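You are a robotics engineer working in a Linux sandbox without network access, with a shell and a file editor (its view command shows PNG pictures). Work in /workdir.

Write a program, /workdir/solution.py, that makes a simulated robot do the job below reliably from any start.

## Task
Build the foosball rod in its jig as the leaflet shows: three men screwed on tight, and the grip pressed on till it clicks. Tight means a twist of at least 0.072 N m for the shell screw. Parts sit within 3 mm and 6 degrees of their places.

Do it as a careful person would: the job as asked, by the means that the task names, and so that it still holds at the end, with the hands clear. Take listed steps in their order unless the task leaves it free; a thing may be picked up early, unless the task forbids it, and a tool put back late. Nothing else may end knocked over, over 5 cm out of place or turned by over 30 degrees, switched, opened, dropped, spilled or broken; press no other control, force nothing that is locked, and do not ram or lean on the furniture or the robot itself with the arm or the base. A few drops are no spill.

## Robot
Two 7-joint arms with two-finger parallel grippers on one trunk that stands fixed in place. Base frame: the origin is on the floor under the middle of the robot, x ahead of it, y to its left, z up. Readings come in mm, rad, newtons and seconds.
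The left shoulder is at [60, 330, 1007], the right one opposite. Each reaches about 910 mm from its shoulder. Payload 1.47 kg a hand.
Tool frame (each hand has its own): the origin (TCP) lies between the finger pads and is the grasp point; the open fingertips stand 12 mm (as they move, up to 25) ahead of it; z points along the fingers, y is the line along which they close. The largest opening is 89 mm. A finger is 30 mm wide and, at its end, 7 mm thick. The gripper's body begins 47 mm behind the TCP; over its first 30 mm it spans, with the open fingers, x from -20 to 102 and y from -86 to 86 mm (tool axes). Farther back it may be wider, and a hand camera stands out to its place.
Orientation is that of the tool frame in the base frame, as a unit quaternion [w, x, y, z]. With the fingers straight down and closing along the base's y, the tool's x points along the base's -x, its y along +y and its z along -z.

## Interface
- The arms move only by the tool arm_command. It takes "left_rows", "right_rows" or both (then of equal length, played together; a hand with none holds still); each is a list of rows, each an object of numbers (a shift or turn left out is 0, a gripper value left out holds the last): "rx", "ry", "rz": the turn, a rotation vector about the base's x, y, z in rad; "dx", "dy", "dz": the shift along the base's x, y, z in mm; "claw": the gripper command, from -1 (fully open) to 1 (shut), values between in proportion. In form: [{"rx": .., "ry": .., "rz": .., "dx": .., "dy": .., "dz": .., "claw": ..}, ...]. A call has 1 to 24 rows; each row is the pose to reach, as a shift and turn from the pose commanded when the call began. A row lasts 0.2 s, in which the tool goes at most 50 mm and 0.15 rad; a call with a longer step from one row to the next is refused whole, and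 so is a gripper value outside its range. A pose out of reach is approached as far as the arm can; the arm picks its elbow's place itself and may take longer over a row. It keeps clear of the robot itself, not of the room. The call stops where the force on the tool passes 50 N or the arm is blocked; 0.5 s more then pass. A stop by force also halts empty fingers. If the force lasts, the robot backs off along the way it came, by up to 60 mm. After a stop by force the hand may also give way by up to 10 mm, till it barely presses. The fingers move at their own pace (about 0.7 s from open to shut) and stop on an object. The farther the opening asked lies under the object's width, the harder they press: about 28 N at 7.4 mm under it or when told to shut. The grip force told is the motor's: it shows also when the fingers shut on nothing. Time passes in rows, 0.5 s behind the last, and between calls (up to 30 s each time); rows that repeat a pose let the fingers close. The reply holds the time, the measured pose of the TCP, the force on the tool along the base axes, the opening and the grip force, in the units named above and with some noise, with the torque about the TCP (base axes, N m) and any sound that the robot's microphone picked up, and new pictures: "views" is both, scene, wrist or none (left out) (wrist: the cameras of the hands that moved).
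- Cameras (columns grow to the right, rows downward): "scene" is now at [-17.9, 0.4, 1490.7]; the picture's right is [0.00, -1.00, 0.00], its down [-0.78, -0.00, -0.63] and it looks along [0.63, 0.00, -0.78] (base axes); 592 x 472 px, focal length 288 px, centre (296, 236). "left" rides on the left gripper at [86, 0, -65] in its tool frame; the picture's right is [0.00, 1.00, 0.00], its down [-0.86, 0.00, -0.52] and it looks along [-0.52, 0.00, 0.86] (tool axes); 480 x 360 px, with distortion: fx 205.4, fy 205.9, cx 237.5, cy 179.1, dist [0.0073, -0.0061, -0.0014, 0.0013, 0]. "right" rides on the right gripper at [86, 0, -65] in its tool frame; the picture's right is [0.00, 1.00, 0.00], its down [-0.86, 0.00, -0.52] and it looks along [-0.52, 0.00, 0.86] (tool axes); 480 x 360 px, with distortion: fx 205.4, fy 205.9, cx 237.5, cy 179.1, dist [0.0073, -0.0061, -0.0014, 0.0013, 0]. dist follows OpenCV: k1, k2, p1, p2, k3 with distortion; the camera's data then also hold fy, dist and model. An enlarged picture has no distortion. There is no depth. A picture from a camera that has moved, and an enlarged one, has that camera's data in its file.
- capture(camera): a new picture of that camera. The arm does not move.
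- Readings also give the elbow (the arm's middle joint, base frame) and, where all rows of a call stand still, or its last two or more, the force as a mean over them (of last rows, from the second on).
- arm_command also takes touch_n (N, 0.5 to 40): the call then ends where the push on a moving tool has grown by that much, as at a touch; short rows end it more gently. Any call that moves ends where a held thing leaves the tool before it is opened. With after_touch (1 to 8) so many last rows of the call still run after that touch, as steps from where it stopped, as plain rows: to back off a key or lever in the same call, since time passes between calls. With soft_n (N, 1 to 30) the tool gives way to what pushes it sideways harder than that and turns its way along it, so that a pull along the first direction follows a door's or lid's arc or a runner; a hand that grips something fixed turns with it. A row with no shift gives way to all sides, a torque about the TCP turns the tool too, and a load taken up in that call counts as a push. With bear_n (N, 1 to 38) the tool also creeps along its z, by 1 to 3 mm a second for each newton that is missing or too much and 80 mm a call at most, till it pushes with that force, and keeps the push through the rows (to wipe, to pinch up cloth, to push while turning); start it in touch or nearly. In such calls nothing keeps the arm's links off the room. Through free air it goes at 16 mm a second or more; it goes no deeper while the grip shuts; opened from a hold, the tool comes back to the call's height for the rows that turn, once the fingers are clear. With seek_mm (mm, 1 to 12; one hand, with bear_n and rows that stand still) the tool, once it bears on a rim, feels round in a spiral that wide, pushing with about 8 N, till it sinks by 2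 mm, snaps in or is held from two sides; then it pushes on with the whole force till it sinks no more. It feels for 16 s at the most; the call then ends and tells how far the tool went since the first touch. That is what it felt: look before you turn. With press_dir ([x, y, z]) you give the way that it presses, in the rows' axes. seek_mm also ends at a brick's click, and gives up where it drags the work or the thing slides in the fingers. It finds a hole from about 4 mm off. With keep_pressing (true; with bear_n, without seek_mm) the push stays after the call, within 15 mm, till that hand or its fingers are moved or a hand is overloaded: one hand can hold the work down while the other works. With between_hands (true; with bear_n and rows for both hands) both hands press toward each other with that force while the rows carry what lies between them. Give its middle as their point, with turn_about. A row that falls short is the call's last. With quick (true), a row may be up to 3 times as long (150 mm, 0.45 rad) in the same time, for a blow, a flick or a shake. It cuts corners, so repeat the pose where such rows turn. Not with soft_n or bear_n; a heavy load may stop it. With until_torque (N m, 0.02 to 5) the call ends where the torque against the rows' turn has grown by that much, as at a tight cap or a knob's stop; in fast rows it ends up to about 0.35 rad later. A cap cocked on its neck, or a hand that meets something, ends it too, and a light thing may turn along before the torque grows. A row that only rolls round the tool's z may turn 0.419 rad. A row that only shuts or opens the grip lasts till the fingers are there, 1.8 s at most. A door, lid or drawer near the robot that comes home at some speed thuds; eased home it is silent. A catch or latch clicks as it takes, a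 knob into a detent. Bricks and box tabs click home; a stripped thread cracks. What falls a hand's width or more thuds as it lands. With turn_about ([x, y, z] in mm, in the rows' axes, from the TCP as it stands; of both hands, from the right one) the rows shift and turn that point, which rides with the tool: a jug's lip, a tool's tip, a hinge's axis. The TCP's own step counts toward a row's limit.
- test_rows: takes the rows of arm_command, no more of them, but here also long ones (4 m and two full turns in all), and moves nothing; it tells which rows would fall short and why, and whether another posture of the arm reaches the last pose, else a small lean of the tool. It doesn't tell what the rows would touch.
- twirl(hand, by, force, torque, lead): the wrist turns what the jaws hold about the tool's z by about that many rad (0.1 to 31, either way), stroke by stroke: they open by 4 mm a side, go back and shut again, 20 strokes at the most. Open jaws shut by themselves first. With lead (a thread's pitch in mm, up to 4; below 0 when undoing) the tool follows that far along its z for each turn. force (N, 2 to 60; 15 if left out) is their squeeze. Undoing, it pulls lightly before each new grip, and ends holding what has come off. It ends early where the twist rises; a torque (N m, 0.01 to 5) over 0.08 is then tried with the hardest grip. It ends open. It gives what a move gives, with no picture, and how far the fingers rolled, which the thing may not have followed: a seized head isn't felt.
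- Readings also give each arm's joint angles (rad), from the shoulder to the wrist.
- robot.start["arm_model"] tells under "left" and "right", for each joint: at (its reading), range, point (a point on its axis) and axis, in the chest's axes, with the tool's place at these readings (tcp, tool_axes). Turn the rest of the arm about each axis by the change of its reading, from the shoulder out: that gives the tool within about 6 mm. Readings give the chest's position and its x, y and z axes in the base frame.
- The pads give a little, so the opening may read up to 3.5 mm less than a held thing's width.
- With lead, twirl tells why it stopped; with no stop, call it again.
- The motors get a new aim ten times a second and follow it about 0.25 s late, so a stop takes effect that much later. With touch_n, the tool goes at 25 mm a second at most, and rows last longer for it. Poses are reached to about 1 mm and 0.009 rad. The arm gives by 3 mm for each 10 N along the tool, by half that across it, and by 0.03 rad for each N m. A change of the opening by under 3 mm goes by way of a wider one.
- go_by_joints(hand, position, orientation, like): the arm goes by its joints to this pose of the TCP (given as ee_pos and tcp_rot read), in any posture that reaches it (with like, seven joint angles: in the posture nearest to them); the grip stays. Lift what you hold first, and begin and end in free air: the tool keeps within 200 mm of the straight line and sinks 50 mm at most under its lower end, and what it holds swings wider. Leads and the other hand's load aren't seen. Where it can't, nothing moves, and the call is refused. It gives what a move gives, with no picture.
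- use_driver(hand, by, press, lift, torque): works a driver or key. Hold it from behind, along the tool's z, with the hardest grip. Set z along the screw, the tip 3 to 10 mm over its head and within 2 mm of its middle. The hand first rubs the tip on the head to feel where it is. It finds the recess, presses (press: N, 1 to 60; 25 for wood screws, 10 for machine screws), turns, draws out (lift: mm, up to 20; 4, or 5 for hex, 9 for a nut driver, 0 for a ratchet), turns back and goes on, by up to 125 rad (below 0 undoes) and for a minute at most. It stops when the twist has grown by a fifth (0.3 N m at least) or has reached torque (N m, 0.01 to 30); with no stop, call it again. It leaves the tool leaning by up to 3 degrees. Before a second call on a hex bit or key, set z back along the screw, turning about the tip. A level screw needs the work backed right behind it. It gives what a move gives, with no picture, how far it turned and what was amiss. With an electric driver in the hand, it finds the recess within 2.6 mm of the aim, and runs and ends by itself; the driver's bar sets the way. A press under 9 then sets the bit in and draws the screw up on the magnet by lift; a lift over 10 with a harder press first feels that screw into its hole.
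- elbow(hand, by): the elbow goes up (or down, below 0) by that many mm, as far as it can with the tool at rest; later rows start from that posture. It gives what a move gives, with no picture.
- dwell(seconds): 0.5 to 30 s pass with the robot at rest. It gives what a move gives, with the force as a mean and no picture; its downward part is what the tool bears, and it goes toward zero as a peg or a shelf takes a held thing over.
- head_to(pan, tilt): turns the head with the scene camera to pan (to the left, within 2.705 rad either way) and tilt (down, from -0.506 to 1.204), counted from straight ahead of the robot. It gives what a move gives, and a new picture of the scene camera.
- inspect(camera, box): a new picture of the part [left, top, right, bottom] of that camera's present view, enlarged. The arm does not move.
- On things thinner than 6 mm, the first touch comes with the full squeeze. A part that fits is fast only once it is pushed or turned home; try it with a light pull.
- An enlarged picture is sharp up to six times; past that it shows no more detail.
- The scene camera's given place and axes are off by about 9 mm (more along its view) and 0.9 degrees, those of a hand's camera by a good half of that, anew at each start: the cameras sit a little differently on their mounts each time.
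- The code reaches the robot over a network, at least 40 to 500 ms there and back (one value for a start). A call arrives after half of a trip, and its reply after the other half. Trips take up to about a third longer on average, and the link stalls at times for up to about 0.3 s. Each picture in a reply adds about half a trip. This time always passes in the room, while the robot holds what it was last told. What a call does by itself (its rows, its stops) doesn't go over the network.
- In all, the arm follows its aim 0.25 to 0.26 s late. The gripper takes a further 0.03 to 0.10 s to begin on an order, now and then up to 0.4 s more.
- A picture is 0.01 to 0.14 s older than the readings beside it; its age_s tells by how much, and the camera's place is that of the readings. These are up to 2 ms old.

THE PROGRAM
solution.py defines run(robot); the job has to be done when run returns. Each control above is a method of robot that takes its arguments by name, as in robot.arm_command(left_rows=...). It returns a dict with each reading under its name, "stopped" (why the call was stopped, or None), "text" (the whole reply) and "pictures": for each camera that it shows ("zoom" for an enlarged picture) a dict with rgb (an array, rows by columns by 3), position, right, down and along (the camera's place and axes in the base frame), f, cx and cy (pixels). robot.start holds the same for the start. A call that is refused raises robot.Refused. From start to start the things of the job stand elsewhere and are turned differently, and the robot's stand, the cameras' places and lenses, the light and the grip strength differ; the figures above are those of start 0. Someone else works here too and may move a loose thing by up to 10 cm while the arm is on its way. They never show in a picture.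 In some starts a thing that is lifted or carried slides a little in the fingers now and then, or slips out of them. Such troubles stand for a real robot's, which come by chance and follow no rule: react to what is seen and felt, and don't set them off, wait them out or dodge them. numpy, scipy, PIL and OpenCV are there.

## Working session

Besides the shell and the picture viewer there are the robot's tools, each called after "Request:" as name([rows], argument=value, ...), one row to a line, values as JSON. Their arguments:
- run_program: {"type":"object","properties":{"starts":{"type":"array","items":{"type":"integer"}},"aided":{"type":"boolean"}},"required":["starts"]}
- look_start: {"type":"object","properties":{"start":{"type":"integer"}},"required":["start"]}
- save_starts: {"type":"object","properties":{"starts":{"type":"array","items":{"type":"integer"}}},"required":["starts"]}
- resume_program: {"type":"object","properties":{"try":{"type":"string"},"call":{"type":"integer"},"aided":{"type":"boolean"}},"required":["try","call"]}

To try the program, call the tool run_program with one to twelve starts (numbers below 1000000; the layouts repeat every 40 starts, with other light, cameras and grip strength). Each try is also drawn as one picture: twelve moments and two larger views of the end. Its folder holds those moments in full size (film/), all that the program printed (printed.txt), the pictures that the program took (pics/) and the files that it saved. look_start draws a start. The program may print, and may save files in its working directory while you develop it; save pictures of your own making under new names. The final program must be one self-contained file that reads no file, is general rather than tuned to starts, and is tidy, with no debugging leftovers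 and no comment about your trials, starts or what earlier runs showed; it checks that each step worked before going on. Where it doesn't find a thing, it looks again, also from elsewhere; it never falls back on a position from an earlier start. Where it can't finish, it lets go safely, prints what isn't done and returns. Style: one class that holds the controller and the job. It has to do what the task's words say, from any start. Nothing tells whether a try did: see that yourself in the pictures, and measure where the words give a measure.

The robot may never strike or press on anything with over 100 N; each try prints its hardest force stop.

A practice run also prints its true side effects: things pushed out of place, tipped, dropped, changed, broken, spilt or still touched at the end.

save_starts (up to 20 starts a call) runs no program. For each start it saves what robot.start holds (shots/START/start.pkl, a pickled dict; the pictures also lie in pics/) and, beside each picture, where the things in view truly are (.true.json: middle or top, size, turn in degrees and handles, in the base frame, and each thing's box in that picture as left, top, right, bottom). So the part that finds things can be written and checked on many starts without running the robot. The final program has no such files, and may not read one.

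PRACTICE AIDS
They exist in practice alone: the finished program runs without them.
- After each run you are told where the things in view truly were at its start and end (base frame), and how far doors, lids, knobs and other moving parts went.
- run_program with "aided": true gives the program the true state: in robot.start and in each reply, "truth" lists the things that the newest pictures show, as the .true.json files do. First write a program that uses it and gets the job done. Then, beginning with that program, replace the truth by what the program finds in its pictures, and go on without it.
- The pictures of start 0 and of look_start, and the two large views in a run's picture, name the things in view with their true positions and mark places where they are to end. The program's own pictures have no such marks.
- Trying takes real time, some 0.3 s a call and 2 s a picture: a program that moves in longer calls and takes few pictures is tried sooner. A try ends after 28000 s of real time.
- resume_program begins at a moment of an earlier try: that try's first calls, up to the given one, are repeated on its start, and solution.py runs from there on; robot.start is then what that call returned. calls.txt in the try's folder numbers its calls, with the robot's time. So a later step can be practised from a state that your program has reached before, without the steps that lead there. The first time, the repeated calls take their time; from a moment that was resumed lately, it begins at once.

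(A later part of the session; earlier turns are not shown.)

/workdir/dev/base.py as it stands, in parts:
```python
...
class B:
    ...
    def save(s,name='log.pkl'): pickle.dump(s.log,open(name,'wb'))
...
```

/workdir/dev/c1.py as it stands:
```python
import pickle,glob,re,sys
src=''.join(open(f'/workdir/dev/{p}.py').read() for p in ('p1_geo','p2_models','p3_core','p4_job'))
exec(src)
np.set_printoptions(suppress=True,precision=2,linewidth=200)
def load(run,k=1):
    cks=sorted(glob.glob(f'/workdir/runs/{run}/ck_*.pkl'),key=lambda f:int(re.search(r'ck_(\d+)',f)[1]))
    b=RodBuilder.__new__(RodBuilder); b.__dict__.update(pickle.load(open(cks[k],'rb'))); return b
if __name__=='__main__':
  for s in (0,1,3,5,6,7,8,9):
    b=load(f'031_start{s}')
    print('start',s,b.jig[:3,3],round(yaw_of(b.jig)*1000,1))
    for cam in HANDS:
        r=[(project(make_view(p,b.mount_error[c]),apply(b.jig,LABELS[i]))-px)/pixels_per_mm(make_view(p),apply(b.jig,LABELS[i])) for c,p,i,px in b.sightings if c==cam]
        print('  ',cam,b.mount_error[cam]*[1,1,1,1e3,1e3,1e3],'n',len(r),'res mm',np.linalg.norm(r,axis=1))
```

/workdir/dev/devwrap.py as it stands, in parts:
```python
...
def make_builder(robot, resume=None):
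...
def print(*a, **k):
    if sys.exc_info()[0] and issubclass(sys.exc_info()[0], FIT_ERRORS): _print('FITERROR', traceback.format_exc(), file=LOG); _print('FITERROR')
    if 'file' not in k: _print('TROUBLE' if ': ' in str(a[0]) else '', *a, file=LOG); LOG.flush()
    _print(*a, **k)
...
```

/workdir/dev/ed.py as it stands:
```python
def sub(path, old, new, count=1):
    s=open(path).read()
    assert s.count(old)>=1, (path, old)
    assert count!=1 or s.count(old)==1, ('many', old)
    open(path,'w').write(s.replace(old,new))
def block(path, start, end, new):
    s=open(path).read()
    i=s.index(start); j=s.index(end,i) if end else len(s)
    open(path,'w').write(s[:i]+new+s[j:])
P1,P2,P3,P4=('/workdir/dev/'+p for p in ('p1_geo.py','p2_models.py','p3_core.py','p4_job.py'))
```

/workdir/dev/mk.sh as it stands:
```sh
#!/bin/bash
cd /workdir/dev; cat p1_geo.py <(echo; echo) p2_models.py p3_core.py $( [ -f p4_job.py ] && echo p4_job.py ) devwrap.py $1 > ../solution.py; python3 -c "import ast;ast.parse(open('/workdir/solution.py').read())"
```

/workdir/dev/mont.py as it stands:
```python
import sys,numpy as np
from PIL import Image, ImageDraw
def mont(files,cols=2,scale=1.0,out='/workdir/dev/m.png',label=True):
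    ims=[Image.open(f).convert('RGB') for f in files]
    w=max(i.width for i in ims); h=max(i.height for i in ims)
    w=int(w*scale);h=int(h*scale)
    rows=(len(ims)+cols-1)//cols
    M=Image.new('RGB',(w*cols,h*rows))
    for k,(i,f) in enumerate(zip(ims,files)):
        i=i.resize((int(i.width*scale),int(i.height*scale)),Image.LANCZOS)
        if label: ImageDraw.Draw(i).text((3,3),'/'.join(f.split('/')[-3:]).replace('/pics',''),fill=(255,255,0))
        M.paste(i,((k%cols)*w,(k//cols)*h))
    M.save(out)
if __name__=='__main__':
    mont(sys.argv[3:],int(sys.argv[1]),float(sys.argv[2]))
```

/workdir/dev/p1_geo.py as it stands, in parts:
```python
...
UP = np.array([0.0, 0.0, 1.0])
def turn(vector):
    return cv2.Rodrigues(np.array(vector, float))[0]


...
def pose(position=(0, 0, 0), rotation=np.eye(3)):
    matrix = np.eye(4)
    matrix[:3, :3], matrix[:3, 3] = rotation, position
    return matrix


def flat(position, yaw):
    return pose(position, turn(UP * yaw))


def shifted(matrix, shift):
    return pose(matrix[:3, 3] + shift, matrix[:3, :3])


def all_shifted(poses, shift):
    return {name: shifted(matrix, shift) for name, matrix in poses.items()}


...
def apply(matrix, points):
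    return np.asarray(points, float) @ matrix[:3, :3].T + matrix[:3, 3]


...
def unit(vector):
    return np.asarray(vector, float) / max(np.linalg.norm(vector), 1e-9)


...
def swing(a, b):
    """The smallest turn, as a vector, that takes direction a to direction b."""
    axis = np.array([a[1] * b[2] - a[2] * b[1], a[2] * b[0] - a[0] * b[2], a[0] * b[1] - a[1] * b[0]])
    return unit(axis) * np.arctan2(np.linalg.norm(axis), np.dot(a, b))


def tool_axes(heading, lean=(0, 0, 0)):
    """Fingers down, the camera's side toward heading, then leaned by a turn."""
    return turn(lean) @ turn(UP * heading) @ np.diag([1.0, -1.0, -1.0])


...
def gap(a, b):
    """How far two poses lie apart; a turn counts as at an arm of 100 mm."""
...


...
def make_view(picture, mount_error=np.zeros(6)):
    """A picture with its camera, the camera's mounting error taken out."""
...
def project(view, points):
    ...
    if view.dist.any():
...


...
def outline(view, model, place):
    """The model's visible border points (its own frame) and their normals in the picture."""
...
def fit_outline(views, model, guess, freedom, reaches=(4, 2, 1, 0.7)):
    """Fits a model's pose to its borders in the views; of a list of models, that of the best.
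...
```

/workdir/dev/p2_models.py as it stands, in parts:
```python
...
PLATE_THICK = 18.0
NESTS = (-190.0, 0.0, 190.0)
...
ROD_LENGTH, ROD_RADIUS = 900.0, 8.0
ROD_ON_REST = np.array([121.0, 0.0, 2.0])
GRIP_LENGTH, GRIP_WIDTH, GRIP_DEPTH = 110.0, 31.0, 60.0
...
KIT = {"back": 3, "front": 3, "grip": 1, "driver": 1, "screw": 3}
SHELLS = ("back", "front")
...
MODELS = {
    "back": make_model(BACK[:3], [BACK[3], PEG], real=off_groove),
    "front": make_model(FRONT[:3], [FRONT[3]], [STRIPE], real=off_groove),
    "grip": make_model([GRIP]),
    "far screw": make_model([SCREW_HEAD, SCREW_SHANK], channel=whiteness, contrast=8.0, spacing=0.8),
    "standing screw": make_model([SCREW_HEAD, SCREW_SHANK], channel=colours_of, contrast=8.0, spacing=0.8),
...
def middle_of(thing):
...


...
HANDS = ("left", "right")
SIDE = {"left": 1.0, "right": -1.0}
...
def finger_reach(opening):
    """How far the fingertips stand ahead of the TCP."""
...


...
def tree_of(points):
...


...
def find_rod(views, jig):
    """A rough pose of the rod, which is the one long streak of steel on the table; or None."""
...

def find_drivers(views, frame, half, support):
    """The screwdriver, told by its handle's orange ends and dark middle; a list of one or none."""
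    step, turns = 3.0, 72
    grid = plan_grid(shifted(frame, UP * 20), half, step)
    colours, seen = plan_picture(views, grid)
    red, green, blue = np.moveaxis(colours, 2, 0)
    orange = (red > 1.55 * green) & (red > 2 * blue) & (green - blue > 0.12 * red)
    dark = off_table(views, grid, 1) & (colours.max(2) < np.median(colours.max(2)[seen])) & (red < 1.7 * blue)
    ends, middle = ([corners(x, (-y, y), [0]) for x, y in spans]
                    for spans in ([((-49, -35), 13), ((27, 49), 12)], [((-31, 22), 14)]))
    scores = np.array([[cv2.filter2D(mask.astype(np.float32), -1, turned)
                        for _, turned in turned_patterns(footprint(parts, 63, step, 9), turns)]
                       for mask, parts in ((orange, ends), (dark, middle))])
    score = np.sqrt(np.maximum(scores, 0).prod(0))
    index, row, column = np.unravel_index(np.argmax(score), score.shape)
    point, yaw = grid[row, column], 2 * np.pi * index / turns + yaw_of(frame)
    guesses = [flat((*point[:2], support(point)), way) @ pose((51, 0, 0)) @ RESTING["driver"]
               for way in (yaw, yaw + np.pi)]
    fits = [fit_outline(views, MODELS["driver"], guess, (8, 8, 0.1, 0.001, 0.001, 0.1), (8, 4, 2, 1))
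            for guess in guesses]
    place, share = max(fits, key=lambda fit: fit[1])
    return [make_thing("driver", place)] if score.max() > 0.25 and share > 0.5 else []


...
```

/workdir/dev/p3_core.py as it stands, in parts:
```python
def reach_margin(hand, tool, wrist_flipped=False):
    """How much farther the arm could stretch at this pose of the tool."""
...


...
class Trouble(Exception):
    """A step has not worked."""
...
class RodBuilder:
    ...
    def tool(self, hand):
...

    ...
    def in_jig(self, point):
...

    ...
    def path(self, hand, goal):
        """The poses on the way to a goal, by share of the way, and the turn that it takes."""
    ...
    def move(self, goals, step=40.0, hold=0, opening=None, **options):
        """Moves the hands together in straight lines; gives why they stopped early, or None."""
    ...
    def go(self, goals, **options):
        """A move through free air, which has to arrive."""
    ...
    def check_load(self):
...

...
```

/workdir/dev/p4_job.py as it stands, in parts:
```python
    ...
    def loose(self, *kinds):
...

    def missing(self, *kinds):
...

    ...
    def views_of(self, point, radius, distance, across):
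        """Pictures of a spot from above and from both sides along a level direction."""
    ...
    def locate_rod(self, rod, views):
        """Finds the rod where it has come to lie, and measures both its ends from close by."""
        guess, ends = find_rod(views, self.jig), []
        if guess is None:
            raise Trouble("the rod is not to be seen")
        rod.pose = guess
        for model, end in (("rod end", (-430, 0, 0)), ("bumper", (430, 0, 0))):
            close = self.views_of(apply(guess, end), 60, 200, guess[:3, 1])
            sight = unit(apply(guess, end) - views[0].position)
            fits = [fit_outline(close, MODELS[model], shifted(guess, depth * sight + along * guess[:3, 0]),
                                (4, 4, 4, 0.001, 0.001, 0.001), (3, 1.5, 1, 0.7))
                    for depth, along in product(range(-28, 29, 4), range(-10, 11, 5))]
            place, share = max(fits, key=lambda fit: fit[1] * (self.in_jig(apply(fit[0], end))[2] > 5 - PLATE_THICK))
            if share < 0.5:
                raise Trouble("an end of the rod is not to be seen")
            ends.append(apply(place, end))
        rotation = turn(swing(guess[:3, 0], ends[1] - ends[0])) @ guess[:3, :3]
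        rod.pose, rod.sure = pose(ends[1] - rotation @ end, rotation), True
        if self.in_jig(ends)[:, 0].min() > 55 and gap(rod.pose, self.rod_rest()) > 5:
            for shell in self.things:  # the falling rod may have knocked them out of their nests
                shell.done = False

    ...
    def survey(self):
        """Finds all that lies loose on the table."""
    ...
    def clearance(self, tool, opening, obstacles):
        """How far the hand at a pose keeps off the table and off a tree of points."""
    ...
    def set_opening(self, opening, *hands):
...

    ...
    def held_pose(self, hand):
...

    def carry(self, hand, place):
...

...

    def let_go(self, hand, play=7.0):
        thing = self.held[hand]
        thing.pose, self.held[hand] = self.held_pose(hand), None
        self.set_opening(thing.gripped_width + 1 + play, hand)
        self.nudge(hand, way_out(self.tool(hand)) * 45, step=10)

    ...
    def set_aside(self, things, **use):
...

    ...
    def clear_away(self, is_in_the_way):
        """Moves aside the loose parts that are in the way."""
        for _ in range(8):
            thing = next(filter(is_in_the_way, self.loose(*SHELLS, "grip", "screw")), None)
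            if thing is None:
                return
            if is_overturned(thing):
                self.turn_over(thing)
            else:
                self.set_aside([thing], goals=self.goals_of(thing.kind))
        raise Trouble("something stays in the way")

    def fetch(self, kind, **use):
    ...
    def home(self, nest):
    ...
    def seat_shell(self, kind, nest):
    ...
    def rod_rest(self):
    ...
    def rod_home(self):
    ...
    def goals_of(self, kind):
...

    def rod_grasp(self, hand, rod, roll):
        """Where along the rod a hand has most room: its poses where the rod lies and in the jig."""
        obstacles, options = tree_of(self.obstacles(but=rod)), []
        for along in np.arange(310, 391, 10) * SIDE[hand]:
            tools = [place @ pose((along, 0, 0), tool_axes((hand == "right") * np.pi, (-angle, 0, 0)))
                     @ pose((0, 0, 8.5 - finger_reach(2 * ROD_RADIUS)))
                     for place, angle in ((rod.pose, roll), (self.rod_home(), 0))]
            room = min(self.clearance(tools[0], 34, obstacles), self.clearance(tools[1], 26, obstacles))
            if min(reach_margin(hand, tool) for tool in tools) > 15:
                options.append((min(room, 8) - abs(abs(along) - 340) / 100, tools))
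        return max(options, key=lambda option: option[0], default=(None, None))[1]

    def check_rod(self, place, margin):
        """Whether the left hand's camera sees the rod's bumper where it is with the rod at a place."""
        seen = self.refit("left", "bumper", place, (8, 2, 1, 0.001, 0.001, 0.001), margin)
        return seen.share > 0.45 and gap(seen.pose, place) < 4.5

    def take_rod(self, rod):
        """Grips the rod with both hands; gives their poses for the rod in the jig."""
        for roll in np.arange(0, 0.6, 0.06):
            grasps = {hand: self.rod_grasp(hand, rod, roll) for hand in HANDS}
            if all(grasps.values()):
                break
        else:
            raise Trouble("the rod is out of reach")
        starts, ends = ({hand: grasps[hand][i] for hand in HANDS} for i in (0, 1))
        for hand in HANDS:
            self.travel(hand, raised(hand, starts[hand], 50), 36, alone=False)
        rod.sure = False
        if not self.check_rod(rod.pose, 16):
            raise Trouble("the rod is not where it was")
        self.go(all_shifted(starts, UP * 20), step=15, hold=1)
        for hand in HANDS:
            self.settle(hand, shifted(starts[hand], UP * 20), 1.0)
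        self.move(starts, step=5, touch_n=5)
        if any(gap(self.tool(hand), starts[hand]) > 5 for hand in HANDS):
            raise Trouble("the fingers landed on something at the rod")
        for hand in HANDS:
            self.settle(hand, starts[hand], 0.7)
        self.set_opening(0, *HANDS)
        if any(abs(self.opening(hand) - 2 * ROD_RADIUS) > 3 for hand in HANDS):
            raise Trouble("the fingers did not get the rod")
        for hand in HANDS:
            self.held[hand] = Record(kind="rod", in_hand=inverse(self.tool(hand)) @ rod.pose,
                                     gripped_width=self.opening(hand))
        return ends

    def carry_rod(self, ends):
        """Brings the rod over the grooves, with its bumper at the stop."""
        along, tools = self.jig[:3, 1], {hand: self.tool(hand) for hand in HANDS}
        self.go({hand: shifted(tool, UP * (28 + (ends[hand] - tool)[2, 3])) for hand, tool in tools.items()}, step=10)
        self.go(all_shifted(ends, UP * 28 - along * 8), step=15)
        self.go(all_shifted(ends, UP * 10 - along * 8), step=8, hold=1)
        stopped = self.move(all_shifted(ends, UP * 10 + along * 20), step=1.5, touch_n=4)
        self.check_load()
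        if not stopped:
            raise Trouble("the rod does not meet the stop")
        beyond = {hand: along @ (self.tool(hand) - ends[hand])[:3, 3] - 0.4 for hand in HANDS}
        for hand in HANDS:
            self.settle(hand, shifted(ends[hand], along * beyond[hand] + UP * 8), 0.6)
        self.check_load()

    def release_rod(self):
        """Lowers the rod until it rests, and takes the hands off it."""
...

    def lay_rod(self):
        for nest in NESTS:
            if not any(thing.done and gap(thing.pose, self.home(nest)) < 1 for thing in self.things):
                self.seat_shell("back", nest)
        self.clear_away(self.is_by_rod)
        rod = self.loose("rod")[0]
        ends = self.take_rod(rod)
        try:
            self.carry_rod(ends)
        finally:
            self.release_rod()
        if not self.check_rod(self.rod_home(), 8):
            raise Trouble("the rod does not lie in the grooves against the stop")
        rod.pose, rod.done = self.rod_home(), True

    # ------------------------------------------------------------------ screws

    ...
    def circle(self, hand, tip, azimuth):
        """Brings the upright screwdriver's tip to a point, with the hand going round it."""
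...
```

View /workdir/dev/m.png

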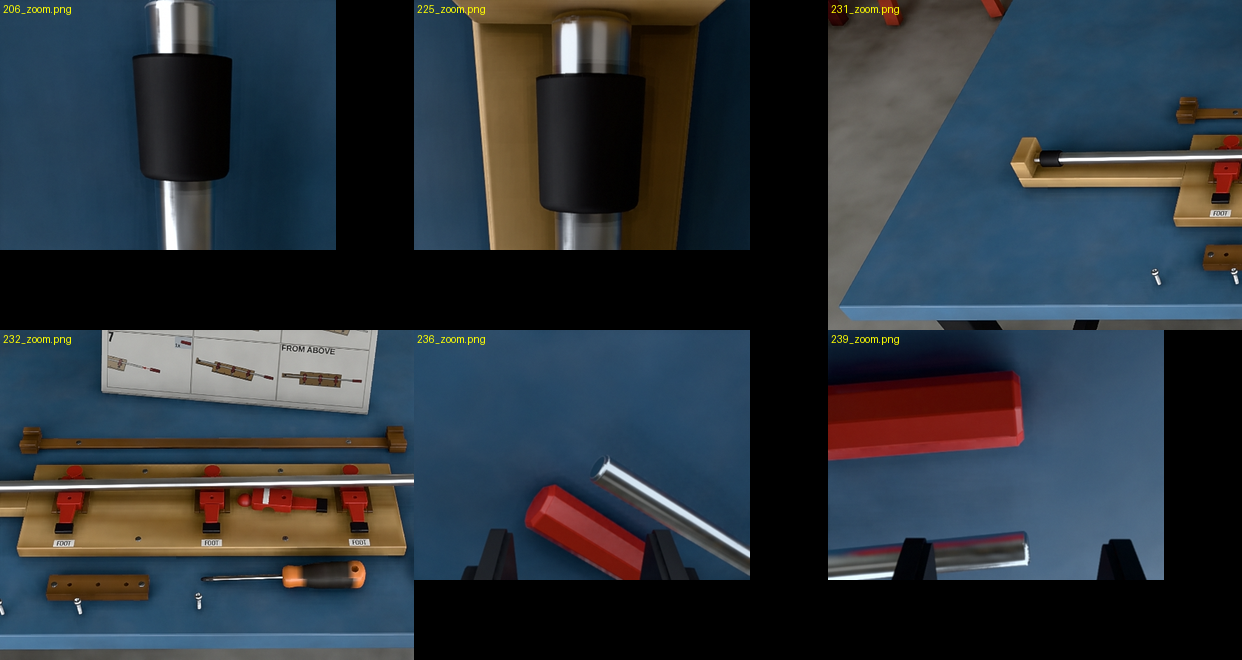

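```bash
cd /workdir/dev; cp p?_*.py bak/s5/; cat > e26.py <<'E'
from ed import *
sub(P4, "product(range(-28, 29, 4), range(-10, 11, 5))", "product(range(-56, 29, 4), range(-10, 11, 5))")
sub(P4, '''    def let_go(self, hand, play=7.0):
        thing = self.held[hand]
        thing.pose, self.held[hand] = self.held_pose(hand), None
        self.set_opening(thing.gripped_width + 1 + play, hand)
''', '''    def let_go(self, hand):
        self.check_load()
        thing = self.held[hand]
        thing.pose, self.held[hand] = self.held_pose(hand), None
        self.set_opening(thing.gripped_width + 8, hand)
''')
sub(P4, '''                self.set_aside([thing], goals=self.goals_of(thing.kind))
''', '''                self.set_aside([thing], goals=self.goals_of(thing.kind))
                self.survey()
''')
block(P4, '''    def rod_grasp(self, hand, rod, roll):''', '''    def check_rod(''', '''    def rod_grasp(self, hand, rod, goal, roll):
        """Where along the rod a hand has most room: its poses where the rod lies and at the goal.

        Away from the grooves the hand leans by roll, to reach farther.
        """
        obstacles, options = tree_of(self.obstacles(but=rod)), []
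        places = [(place, roll * (self.in_jig(place[:3, 3])[0] > 20)) for place in (rod.pose, goal)]
        for along in np.arange(310, 391, 10) * SIDE[hand]:
            tools = [place @ pose((along, 0, 0), tool_axes((hand == "right") * np.pi, (-angle, 0, 0)))
                     @ pose((0, 0, 8.5 - finger_reach(2 * ROD_RADIUS))) for place, angle in places]
            room = min(self.clearance(tools[0], 34, obstacles), self.clearance(tools[1], 26, obstacles))
            if min(reach_margin(hand, tool) for tool in tools) > 15:
                options.append((min(room, 8) - abs(abs(along) - 340) / 100, tools))
        return max(options, key=lambda option: option[0], default=(None, None))[1]

''')
sub(P4, '''    def take_rod(self, rod):
        """Grips the rod with both hands; gives their poses for the rod in the jig."""''', '''    def take_rod(self, rod, goal):
        """Grips the rod with both hands; gives their poses for the rod at the goal."""''')
sub(P4, "self.rod_grasp(hand, rod, roll)", "self.rod_grasp(hand, rod, goal, roll)")
block(P4, '''    def carry_rod(self, ends):''', '''        stopped = self.move(all_shifted(ends, UP * 10 + along * 20)''', '''    def carry_rod(self, ends):
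        """Brings the hands with the rod to just above these poses."""
        starts = {hand: self.tool(hand) for hand in HANDS}
        level = 28 + max(tool[2, 3] for tool in (*starts.values(), *ends.values()))
        for tools, step in ((starts, 10), (ends, 15)):
            self.go({hand: shifted(tool, UP * (level - tool[2, 3])) for hand, tool in tools.items()}, step=step)
        self.go(all_shifted(ends, UP * 10), step=8, hold=1)

    def meet_stop(self, ends):
        """Brings the rod over the grooves, with its bumper's end at the stop."""
        along = self.jig[:3, 1]
        self.carry_rod(all_shifted(ends, -along * 8))
''')
block(P4, '''    def lay_rod(self):''', '''    # ------------------------------------------------------------------ screws''', '''    def move_rod(self, rod, goal, carry):
        ends = self.take_rod(rod, goal)
        try:
            carry(ends)
        finally:
            self.release_rod()
        if not self.check_rod(goal, 8):
            raise Trouble("the rod does not lie in its place")
        rod.pose, rod.sure = goal, True

    def lay_rod(self):
        self.survey()
        rod = self.loose("rod")[0]
        over_jig = abs(self.in_jig(rod.pose[:3, 3])[0]) < 40
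        if over_jig and (self.missing(*KIT) or any(map(self.is_by_rod, self.loose(*SHELLS, "grip", "screw")))):
            self.move_rod(rod, self.rod_rest(), self.carry_rod)
            self.survey()
        for nest in NESTS:
            if not any(thing.done and gap(thing.pose, self.home(nest)) < 1 for thing in self.things):
                self.seat_shell("back", nest)
        self.clear_away(self.is_by_rod)
        self.move_rod(rod, self.rod_home(), self.meet_stop)
        rod.done = True

''')
E
python3 e26.py; grep -n "let_go(" p4_job.py; awk 'length>120{print FILENAME":"FNR": "length}' p?_*.py
cat > x22.py <<'E'
def run(robot):
    b = make_builder(robot, ('050_start134', 153))
    b.robot.n = 192
    shell = min(b.loose('front'), key=lambda t: abs(b.in_jig(middle_of(t))[1] + 489))
    shell.pose = b.jig @ flat((-58, -78, 0), np.pi / 2)
    b.loose('rod')[0].sure = False
    steps = list(b.steps()); names = [n for n, _ in steps]
    steps = steps[names.index('the rod'):names.index('the right front shell') + 1]
    b.steps = lambda: steps
    b.run()
E
./mk.sh x22.py; grep -n "" ../runs/050_start134/calls.txt | sed -n 190,194p | cut -c1-120
```

```text
316:    def let_go(self, hand):
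327:        self.let_go(hand)
520:        self.let_go(hand)
700:                self.let_go(plan.hand)
897:        self.let_go(hand)
190:190 268.7 s arm_command
191:191 270.2 s arm_command
192:192 270.3 s inspect
193:193 271.4 s arm_command
194:194 273.7 s go_by_joints
```

Request:
resume_program(try="050_start134", call=192)

```text
start 134: the program ran to its end; ended at 1071 s after 495 calls; force stops 0; side effects: none; picture: runs/051_start134/film.png
truly, at the start (base frame, mm): foosball man back shell middle [589.0, 344.0, 749.0], turned 8.0 degrees; foosball man front shell middle [559.0, -262.0, 746.0], turned -96.0 degrees; foosball man back shell middle [624.0, 548.0, 749.0], turned -114.0 degrees; foosball man front shell middle [570.0, -335.0, 746.0], turned 108.0 degrees; foosball man back shell middle [566.0, 448.0, 749.0], turned -86.0 degrees; foosball man front shell middle [662.0, -472.0, 746.0], turned -52.0 degrees; spare foosball rod middle [814.0, 20.0, 760.0], turned 180.0 degrees; shell screw middle [517.0, 35.0, 753.0], turned 103.0 degrees; shell screw middle [510.0, 273.0, 753.0], turned 12.0 degrees; shell screw middle [511.0, 179.0, 753.0], turned 100.0 degrees; rod grip middle [755.0, -379.0, 756.0], turned -24.0 degrees; cross screwdriver middle [556.0, -68.0, 755.0], turned 90.0 degrees
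truly, at the end (base frame, mm): foosball man back shell middle [676.0, -171.0, 767.0], turned -90.0 degrees; foosball man front shell middle [559.0, -262.0, 746.0], turned -96.0 degrees; foosball man back shell middle [676.0, 20.0, 767.0], turned -90.0 degrees; foosball man front shell middle [570.0, -335.0, 746.0], turned 108.0 degrees; foosball man back shell middle [676.0, 210.0, 767.0], turned -90.0 degrees; foosball man front shell middle [674.0, -74.0, 765.0], turned -6.0 degrees; spare foosball rod middle [695.0, 20.0, 778.0], turned -178.0 degrees; shell screw middle [517.0, 35.0, 753.0], turned 103.0 degrees; shell screw middle [510.0, 273.0, 753.0], turned 12.0 degrees; shell screw middle [511.0, 179.0, 753.0], turned 100.0 degrees; rod grip middle [755.0, -379.0, 756.0], turned -24.0 degrees
the rod: the rod is not where it was
the rod: the rod is not where it was
the rod: the rod is not where it was
the rod: the rod is not where it was
the rod: the rod is not where it was
the rod: the rod is not where it was
the rod: the rod is not where it was
the rod: the rod is not where it was
the rod: the rod is not where it was
the rod: the rod is not where it was
the rod: the rod is not where it was
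the rod: the rod is not where it was
the rod: the rod is not where it was
the rod: the rod is not where it was
Not done: the rod; the right front shell
```

```bash
cd /workdir; f=runs/051_start134/log.txt; grep -v "^   #" $f | head -12 | cut -c1-260; ls runs/051_start134/fit*.jpg | head -2; python3 dev/mont.py 2 0.7 $(ls runs/051_start134/fit*.jpg | head -2)
```

```text
CHECKPOINT 192 == the rod (real 142 s)
SEARCH front at [-14. -91.   0.] score 1.25 share 0.58 found [-18.3 -89.9   5.5] x [0.12 0.99 0.01] zz 1.0 2s
SEARCH front at [-18. -90.   5.] score 1.25 share 0.58 found [-18.3 -89.9   5.4] x [0.12 0.99 0.01] zz 1.0 2s
SURVEY [('rod', 8, 3, 1.0), ('driver', -140, -127, 1.0), ('front', -129, -283, 1.0), ('front', -127, -357, 1.0), ('grip', 61, -398, 1.0), ('screw', -182, 159, 1.0), ('screw', -176, 15, 1.0), ('screw', -183, 254, 1.0), ('front', -18, -90, 0.58)] 7529
FIT bumper 0.36 moved [-0.   -0.75  0.02] [0 0 0] in jig [  8.1 -21.6  13.6]
TROUBLE the rod: the rod is not where it was
SURVEY [('rod', 8, 19, 1.0), ('driver', -140, -127, 1.0), ('front', -129, -283, 1.0), ('front', -127, -357, 1.0), ('front', -18, -90, 0.58), ('grip', 61, -398, 1.0), ('screw', -182, 159, 1.0), ('screw', -176, 15, 1.0), ('screw', -183, 254, 1.0)] 7529
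SURVEY [('rod', 8, 19, 1.0), ('driver', -140, -127, 1.0), ('front', -129, -283, 1.0), ('front', -127, -357, 1.0), ('front', -18, -90, 0.58), ('grip', 61, -398, 1.0), ('screw', -182, 159, 1.0), ('screw', -183, 254, 1.0), ('screw', -176, 15, 1.0)] 7529
FIT bumper 0.00 moved [ 0.17  1.23 20.18] [ 0 -8 -1] in jig [ 6.1 -4.6 33.3]
TROUBLE the rod: the rod is not where it was
SURVEY [('rod', 8, 19, 1.0), ('driver', -140, -127, 1.0), ('front', -129, -283, 1.0), ('front', -127, -357, 1.0), ('front', -18, -90, 0.58), ('grip', 61, -398, 1.0), ('screw', -182, 159, 1.0), ('screw', -176, 15, 1.0), ('screw', -183, 254, 1.0)] 7529
SURVEY [('rod', 8, 19, 1.0), ('driver', -140, -127, 1.0), ('front', -129, -283, 1.0), ('front', -127, -357, 1.0), ('front', -18, -90, 0.58), ('grip', 61, -398, 1.0), ('screw', -182, 159, 1.0), ('screw', -183, 254, 1.0), ('screw', -176, 15, 1.0)] 7529
runs/051_start134/fit_0233.jpg
runs/051_start134/fit_0268.jpg
```

View /workdir/dev/m.png

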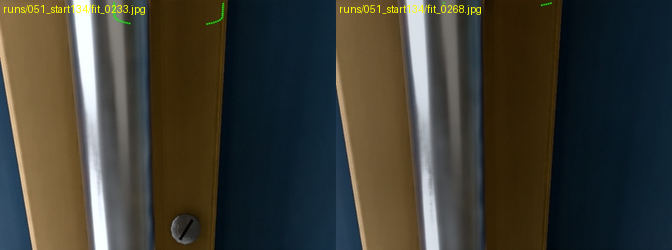

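```bash
cd /workdir; cat > dev/rr.py <<'E'
import sys,glob,json
sys.path.insert(0,'/workdir/dev')
from c1 import *
from PIL import Image
b=load('051_start134',0)
fs=sorted(glob.glob('/workdir/runs/051_start134/pics/*_zoom.json'))
out=[]
for f in fs:
    d=json.load(open(f)); n=int(f.split('/')[-1].split('_')[0])
    if n<226 or len(out)>=12: continue
    d['rgb']=np.array(Image.open(f[:-4]+'png').convert('RGB'))
    cam='scene' if d['position'][2]>1400 else 'left' if d['position'][1]>100 else 'right'
    out.append((n,cam,make_view(d,b.mount_error[cam]))); print(n,cam,b.in_jig(out[-1][2].position).round())
views=[v for n,c,v in out if c=='scene'][:3]
guess=find_rod(views,b.jig); print(b.in_jig(apply(guess,[(-430,0,0),(430,0,0)])))
for model,end,cam in (("rod end", (-430, 0, 0),'right'), ("bumper", (430, 0, 0),'left')):
    close=[v for n,c,v in out if c==cam][:3]
    sight = unit(apply(guess, end) - views[0].position)
    fits = [fit_outline(close, MODELS[model], shifted(guess, depth * sight + along * guess[:3, 0]),(4, 4, 4, 0.001, 0.001, 0.001), (3, 1.5, 1, 0.7))+(depth,along) for depth, along in product(range(-56, 29, 4), range(-10, 11, 5))]
    for pl,sh,d,a in sorted(fits,key=lambda f:-f[1])[:6]: print(model,round(sh,2),b.in_jig(apply(pl,end)),d,a)
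    pl=max(fits,key=lambda f:f[1])[0]
    ims=[]
    for v in close:
        im=v.rgb.copy()
        for p in project(v,apply(pl,outline(v,MODELS[model],pl)[0])): cv2.circle(im,tuple(np.round(p).astype(int)),1,(0,255,0),-1)
        ims.append(im)
    Image.fromarray(np.hstack(ims)).resize((1080,270)).save(f'/workdir/dev/rr_{cam}.png')
E
python3 dev/rr.py; python3 dev/mont.py 1 1 dev/rr_right.png dev/rr_left.png
```

```text
226 left [  1. 431. 142.]
232 scene [-710.  -19.  743.]
233 scene [-710.  -19.  743.]
234 scene [-710.  -19.  743.]
237 right [ -58. -507.  179.]
241 right [ 129. -458.  178.]
243 right [ 129. -458.  178.]
247 left [-81. 474. 169.]
252 left [114. 432. 168.]
254 left [114. 433. 168.]
260 right [ 25.  10. 182.]
262 right [ 88. -47. 181.]
[[  25.03 -444.92    6.  ]
 [   7.97  414.92    6.  ]]
rod end 0.58 [   1.92 -429.61   28.53] -32 0
rod end 0.58 [   1.92 -429.61   28.53] -32 5
rod end 0.57 [  -5.94 -435.19   43.23] -52 -10
rod end 0.53 [   1.88 -424.17   28.36] -32 10
rod end 0.53 [  -5.97 -431.8    43.24] -52 -5
rod end 0.52 [  -0.8  -429.71   31.89] -40 0
bumper 0.46 [-25.74 387.02  39.89] -56 -5
bumper 0.46 [-25.9  382.18  40.35] -56 -10
bumper 0.45 [-25.14 384.7   38.73] -52 -10
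bumper 0.43 [-20.56 384.51  30.07] -52 -5
bumper 0.38 [-25.62 391.53  39.56] -56 0
bumper 0.35 [-20.4  389.09  29.62] -52 0
```

View /workdir/dev/m.png

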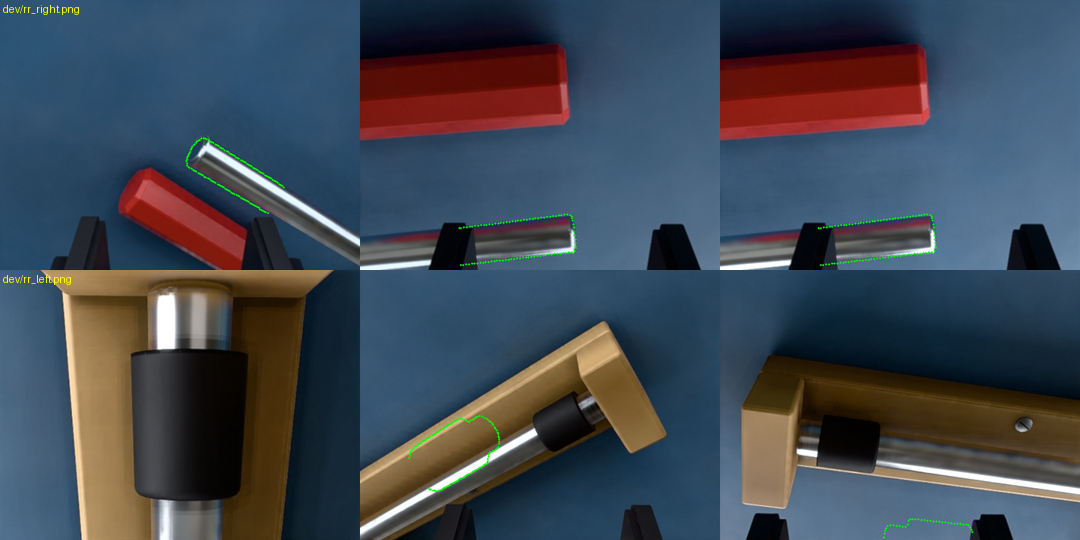

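```bash
cd /workdir/dev; cat > e27.py <<'E'
from ed import *
sub(P2, '''def find_drivers(''', '''def fit_rod(views, guess, eye, floor, depths, alongs):
    """The rod's pose from close views of each end, and how much of the worse end was seen.

    The guess may be off along the rod, and in depth as seen from the eye.
    """
    found = []
    for model, end in ROD_ENDS.items():
        sight = unit(apply(guess, end) - eye)
        fits = [fit_outline(views[model], MODELS[model], shifted(guess, depth * sight + along * guess[:3, 0]),
                            (4, 4, 4, 0.001, 0.001, 0.001), (3, 1.5, 1, 0.7))
                for depth, along in product(depths, alongs)]
        found.append(np.array([(*apply(place, end), share * (apply(place, end)[2] > floor)) for place, share in fits]))
    bare, bumper = found[0][:, None], found[1][None]
    misfit = np.abs(np.linalg.norm((bumper - bare)[..., :3], axis=2) - 2 * ROD_ENDS["bumper"][0])
    i, j = np.unravel_index(np.argmax(bare[..., 3] + bumper[..., 3] - misfit / 30), misfit.shape)
    bare, bumper = found[0][i], found[1][j]
    rotation = turn(swing(guess[:3, 0], (bumper - bare)[:3])) @ guess[:3, :3]
    return pose(bumper[:3] - rotation @ ROD_ENDS["bumper"], rotation), min(bare[3], bumper[3])


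def find_drivers(''')
sub(P2, '''ROD_ON_REST = ''', '''ROD_ENDS = {"rod end": (-430.0, 0.0, 0.0), "bumper": (430.0, 0.0, 0.0)}
ROD_ON_REST = ''')
block(P4, '''        guess, ends = find_rod(views, self.jig), []''', '''            for shell in self.things:''', '''        place = find_rod(views, self.jig)
        if place is None:
            raise Trouble("the rod is not to be seen")
        rod.pose = place
        close = {model: self.views_of(apply(place, end) + UP * 10, 70, 200, place[:3, 1])
                 for model, end in ROD_ENDS.items()}
        for depths, alongs in ((range(-56, 29, 4), range(-24, 25, 6)), (range(-8, 9, 4), (-4, 0, 4))):
            place, share = fit_rod(close, place, views[0].position, self.jig[2, 3] + 5 - PLATE_THICK, depths, alongs)
        if share < 0.5:
            raise Trouble("an end of the rod is not to be seen")
        rod.pose, rod.sure = place, True
        if self.in_jig(apply(place, list(ROD_ENDS.values())))[:, 0].min() > 55 and gap(place, self.rod_rest()) > 5:
''')
sub(P4, '''        for along in np.arange(310, 391, 10) * SIDE[hand]:
''', '''        nearest = 340 if hand == "left" else 310  # the left hand's camera has to see the bumper
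        for along in np.arange(nearest, 391, 10) * SIDE[hand]:
''')
E
python3 e27.py; awk 'length>120{print FILENAME":"FNR": "length}' p?_*.py; cat > rr.py <<'E'
import sys,glob,json,time
sys.path.insert(0,'/workdir/dev')
from c1 import *
from PIL import Image
b=load('051_start134',0)
def V(n,cam):
    f=f'/workdir/runs/051_start134/pics/{n}_zoom.'; d=json.load(open(f+'json')); d['rgb']=np.array(Image.open(f+'png').convert('RGB')); return make_view(d,b.mount_error[cam])
views=[V(n,'scene') for n in (232,233,234)]
close={'rod end':[V(n,'right') for n in (237,241,243)],'bumper':[V(n,'left') for n in (247,252,254)]}
place=find_rod(views,b.jig)
for depths, alongs in ((range(-56, 29, 4), range(-24, 25, 6)), (range(-8, 9, 4), (-4, 0, 4))):
    t=time.time(); place, share = fit_rod(close, place, views[0].position, b.jig[2, 3] + 5 - PLATE_THICK, depths, alongs)
    print(b.in_jig(apply(place,list(ROD_ENDS.values()))).ravel(),share,time.time()-t)
E
python3 rr.py; ./mk.sh x22.py
```

```text
[   1.92 -429.63   28.53    2.47  430.2    11.53] 0.5844155844155844 11.63165020942688
[   1.7  -429.65   28.25    2.46  430.19   11.58] 0.6161290322580645 0.9610469341278076
```

```bash
cd /workdir/dev; python3 - <<'E'
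from ed import *
sub(P4,'''        if share < 0.5:
            raise Trouble("an end''','''        if share < 0.4:
            raise Trouble("an end''')
E
./mk.sh x22.py
```

```text
(no output)
```

Request:
resume_program(try="050_start134", call=192)

```text
start 134: the program ran to its end; ended at 481 s after 136 calls; force stops 0; side effects: none; picture: runs/052_start134/film.png
truly, at the start (base frame, mm): foosball man back shell middle [589.0, 344.0, 749.0], turned 8.0 degrees; foosball man front shell middle [559.0, -262.0, 746.0], turned -96.0 degrees; foosball man back shell middle [624.0, 548.0, 749.0], turned -114.0 degrees; foosball man front shell middle [570.0, -335.0, 746.0], turned 108.0 degrees; foosball man back shell middle [566.0, 448.0, 749.0], turned -86.0 degrees; foosball man front shell middle [662.0, -472.0, 746.0], turned -52.0 degrees; spare foosball rod middle [814.0, 20.0, 760.0], turned 180.0 degrees; shell screw middle [517.0, 35.0, 753.0], turned 103.0 degrees; shell screw middle [510.0, 273.0, 753.0], turned 12.0 degrees; shell screw middle [511.0, 179.0, 753.0], turned 100.0 degrees; rod grip middle [755.0, -379.0, 756.0], turned -24.0 degrees; cross screwdriver middle [556.0, -68.0, 755.0], turned 90.0 degrees
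truly, at the end (base frame, mm): foosball man back shell middle [676.0, -170.0, 767.0], turned -90.0 degrees; foosball man front shell middle [559.0, -262.0, 746.0], turned -96.0 degrees; foosball man back shell middle [676.0, 20.0, 767.0], turned -90.0 degrees; foosball man front shell middle [570.0, -335.0, 746.0], turned 108.0 degrees; foosball man back shell middle [675.0, 210.0, 767.0], turned -90.0 degrees; foosball man front shell middle [676.0, -170.0, 777.0], turned -90.0 degrees; spare foosball rod middle [693.0, 20.0, 771.0], turned 180.0 degrees; shell screw middle [510.0, 273.0, 753.0], turned 12.0 degrees; shell screw middle [511.0, 179.0, 753.0], turned 100.0 degrees; rod grip middle [755.0, -379.0, 756.0], turned -24.0 degrees
The rod is built.
```

```bash
cd /workdir; ls dev | head -100; cat dev/mk.sh dev/mkfinal.sh; wc -l dev/p*.py; ls runs | tail -5
```

```text
a1.py
a2.py
a3.py
a4.py
a5.py
a6.py
a7.py
a8.py
bak
base.py
c1.py
cal26.pkl
cases.pkl
d0.py
d1.py
d10.py
d11.py
d12.py
d13.py
d14.py
d15.py
d16.py
d17.py
d18.py
d19.py
d2.py
d20.py
d21.py
d22.py
d23.py
d24.py
d25.py
d26.py
d3.py
d4.py
d5.py
d6.py
d7.out
d7.py
d8.py
d9.py
devwrap.py
e1.py
e10.py
e11.py
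e12.py
e13.py
e14.py
e15.py
e16.py
e17.py
e18.py
e19.py
e2.py
e20.py
e21.py
e22.py
e23.py
e24.py
e25.py
e26.py
e27.py
e3.py
e4.py
e5.py
e6.py
e7.py
e8.py
e9.py
ed.py
f1.py
f2.py
f3.py
fx_00.png
fx_01.png
fx_02.png
fx_03.png
fx_04.png
fx_05.png
fx_06.png
fx_07.png
fx_08.png
fx_09.png
fx_10.png
fx_11.png
fx_12.png
fx_13.png
fx_14.png
fx_15.png
geo.py
k2.py
k3.py
kin.py
lay.py
lg.py
m.png
m1.png
mk.sh
mkfinal.sh
mont.py
#!/bin/bash
cd /workdir/dev; cat p1_geo.py <(echo; echo) p2_models.py p3_core.py $( [ -f p4_job.py ] && echo p4_job.py ) devwrap.py $1 > ../solution.py; python3 -c "import ast;ast.parse(open('/workdir/solution.py').read())"
#!/bin/bash
cd /workdir/dev; cat p1_geo.py <(echo; echo) p2_models.py p3_core.py p4_job.py <(printf '\n\ndef run(robot):\n    RodBuilder(robot).run()\n') > ../solution.py; python3 -c "import ast;ast.parse(open('/workdir/solution.py').read())"
   407 dev/p1_geo.py
   587 dev/p2_models.py
   443 dev/p3_core.py
   955 dev/p4_job.py
    12 dev/pk.py
  2404 total
050_start138
050_start139
050_start140
051_start134
052_start134
```

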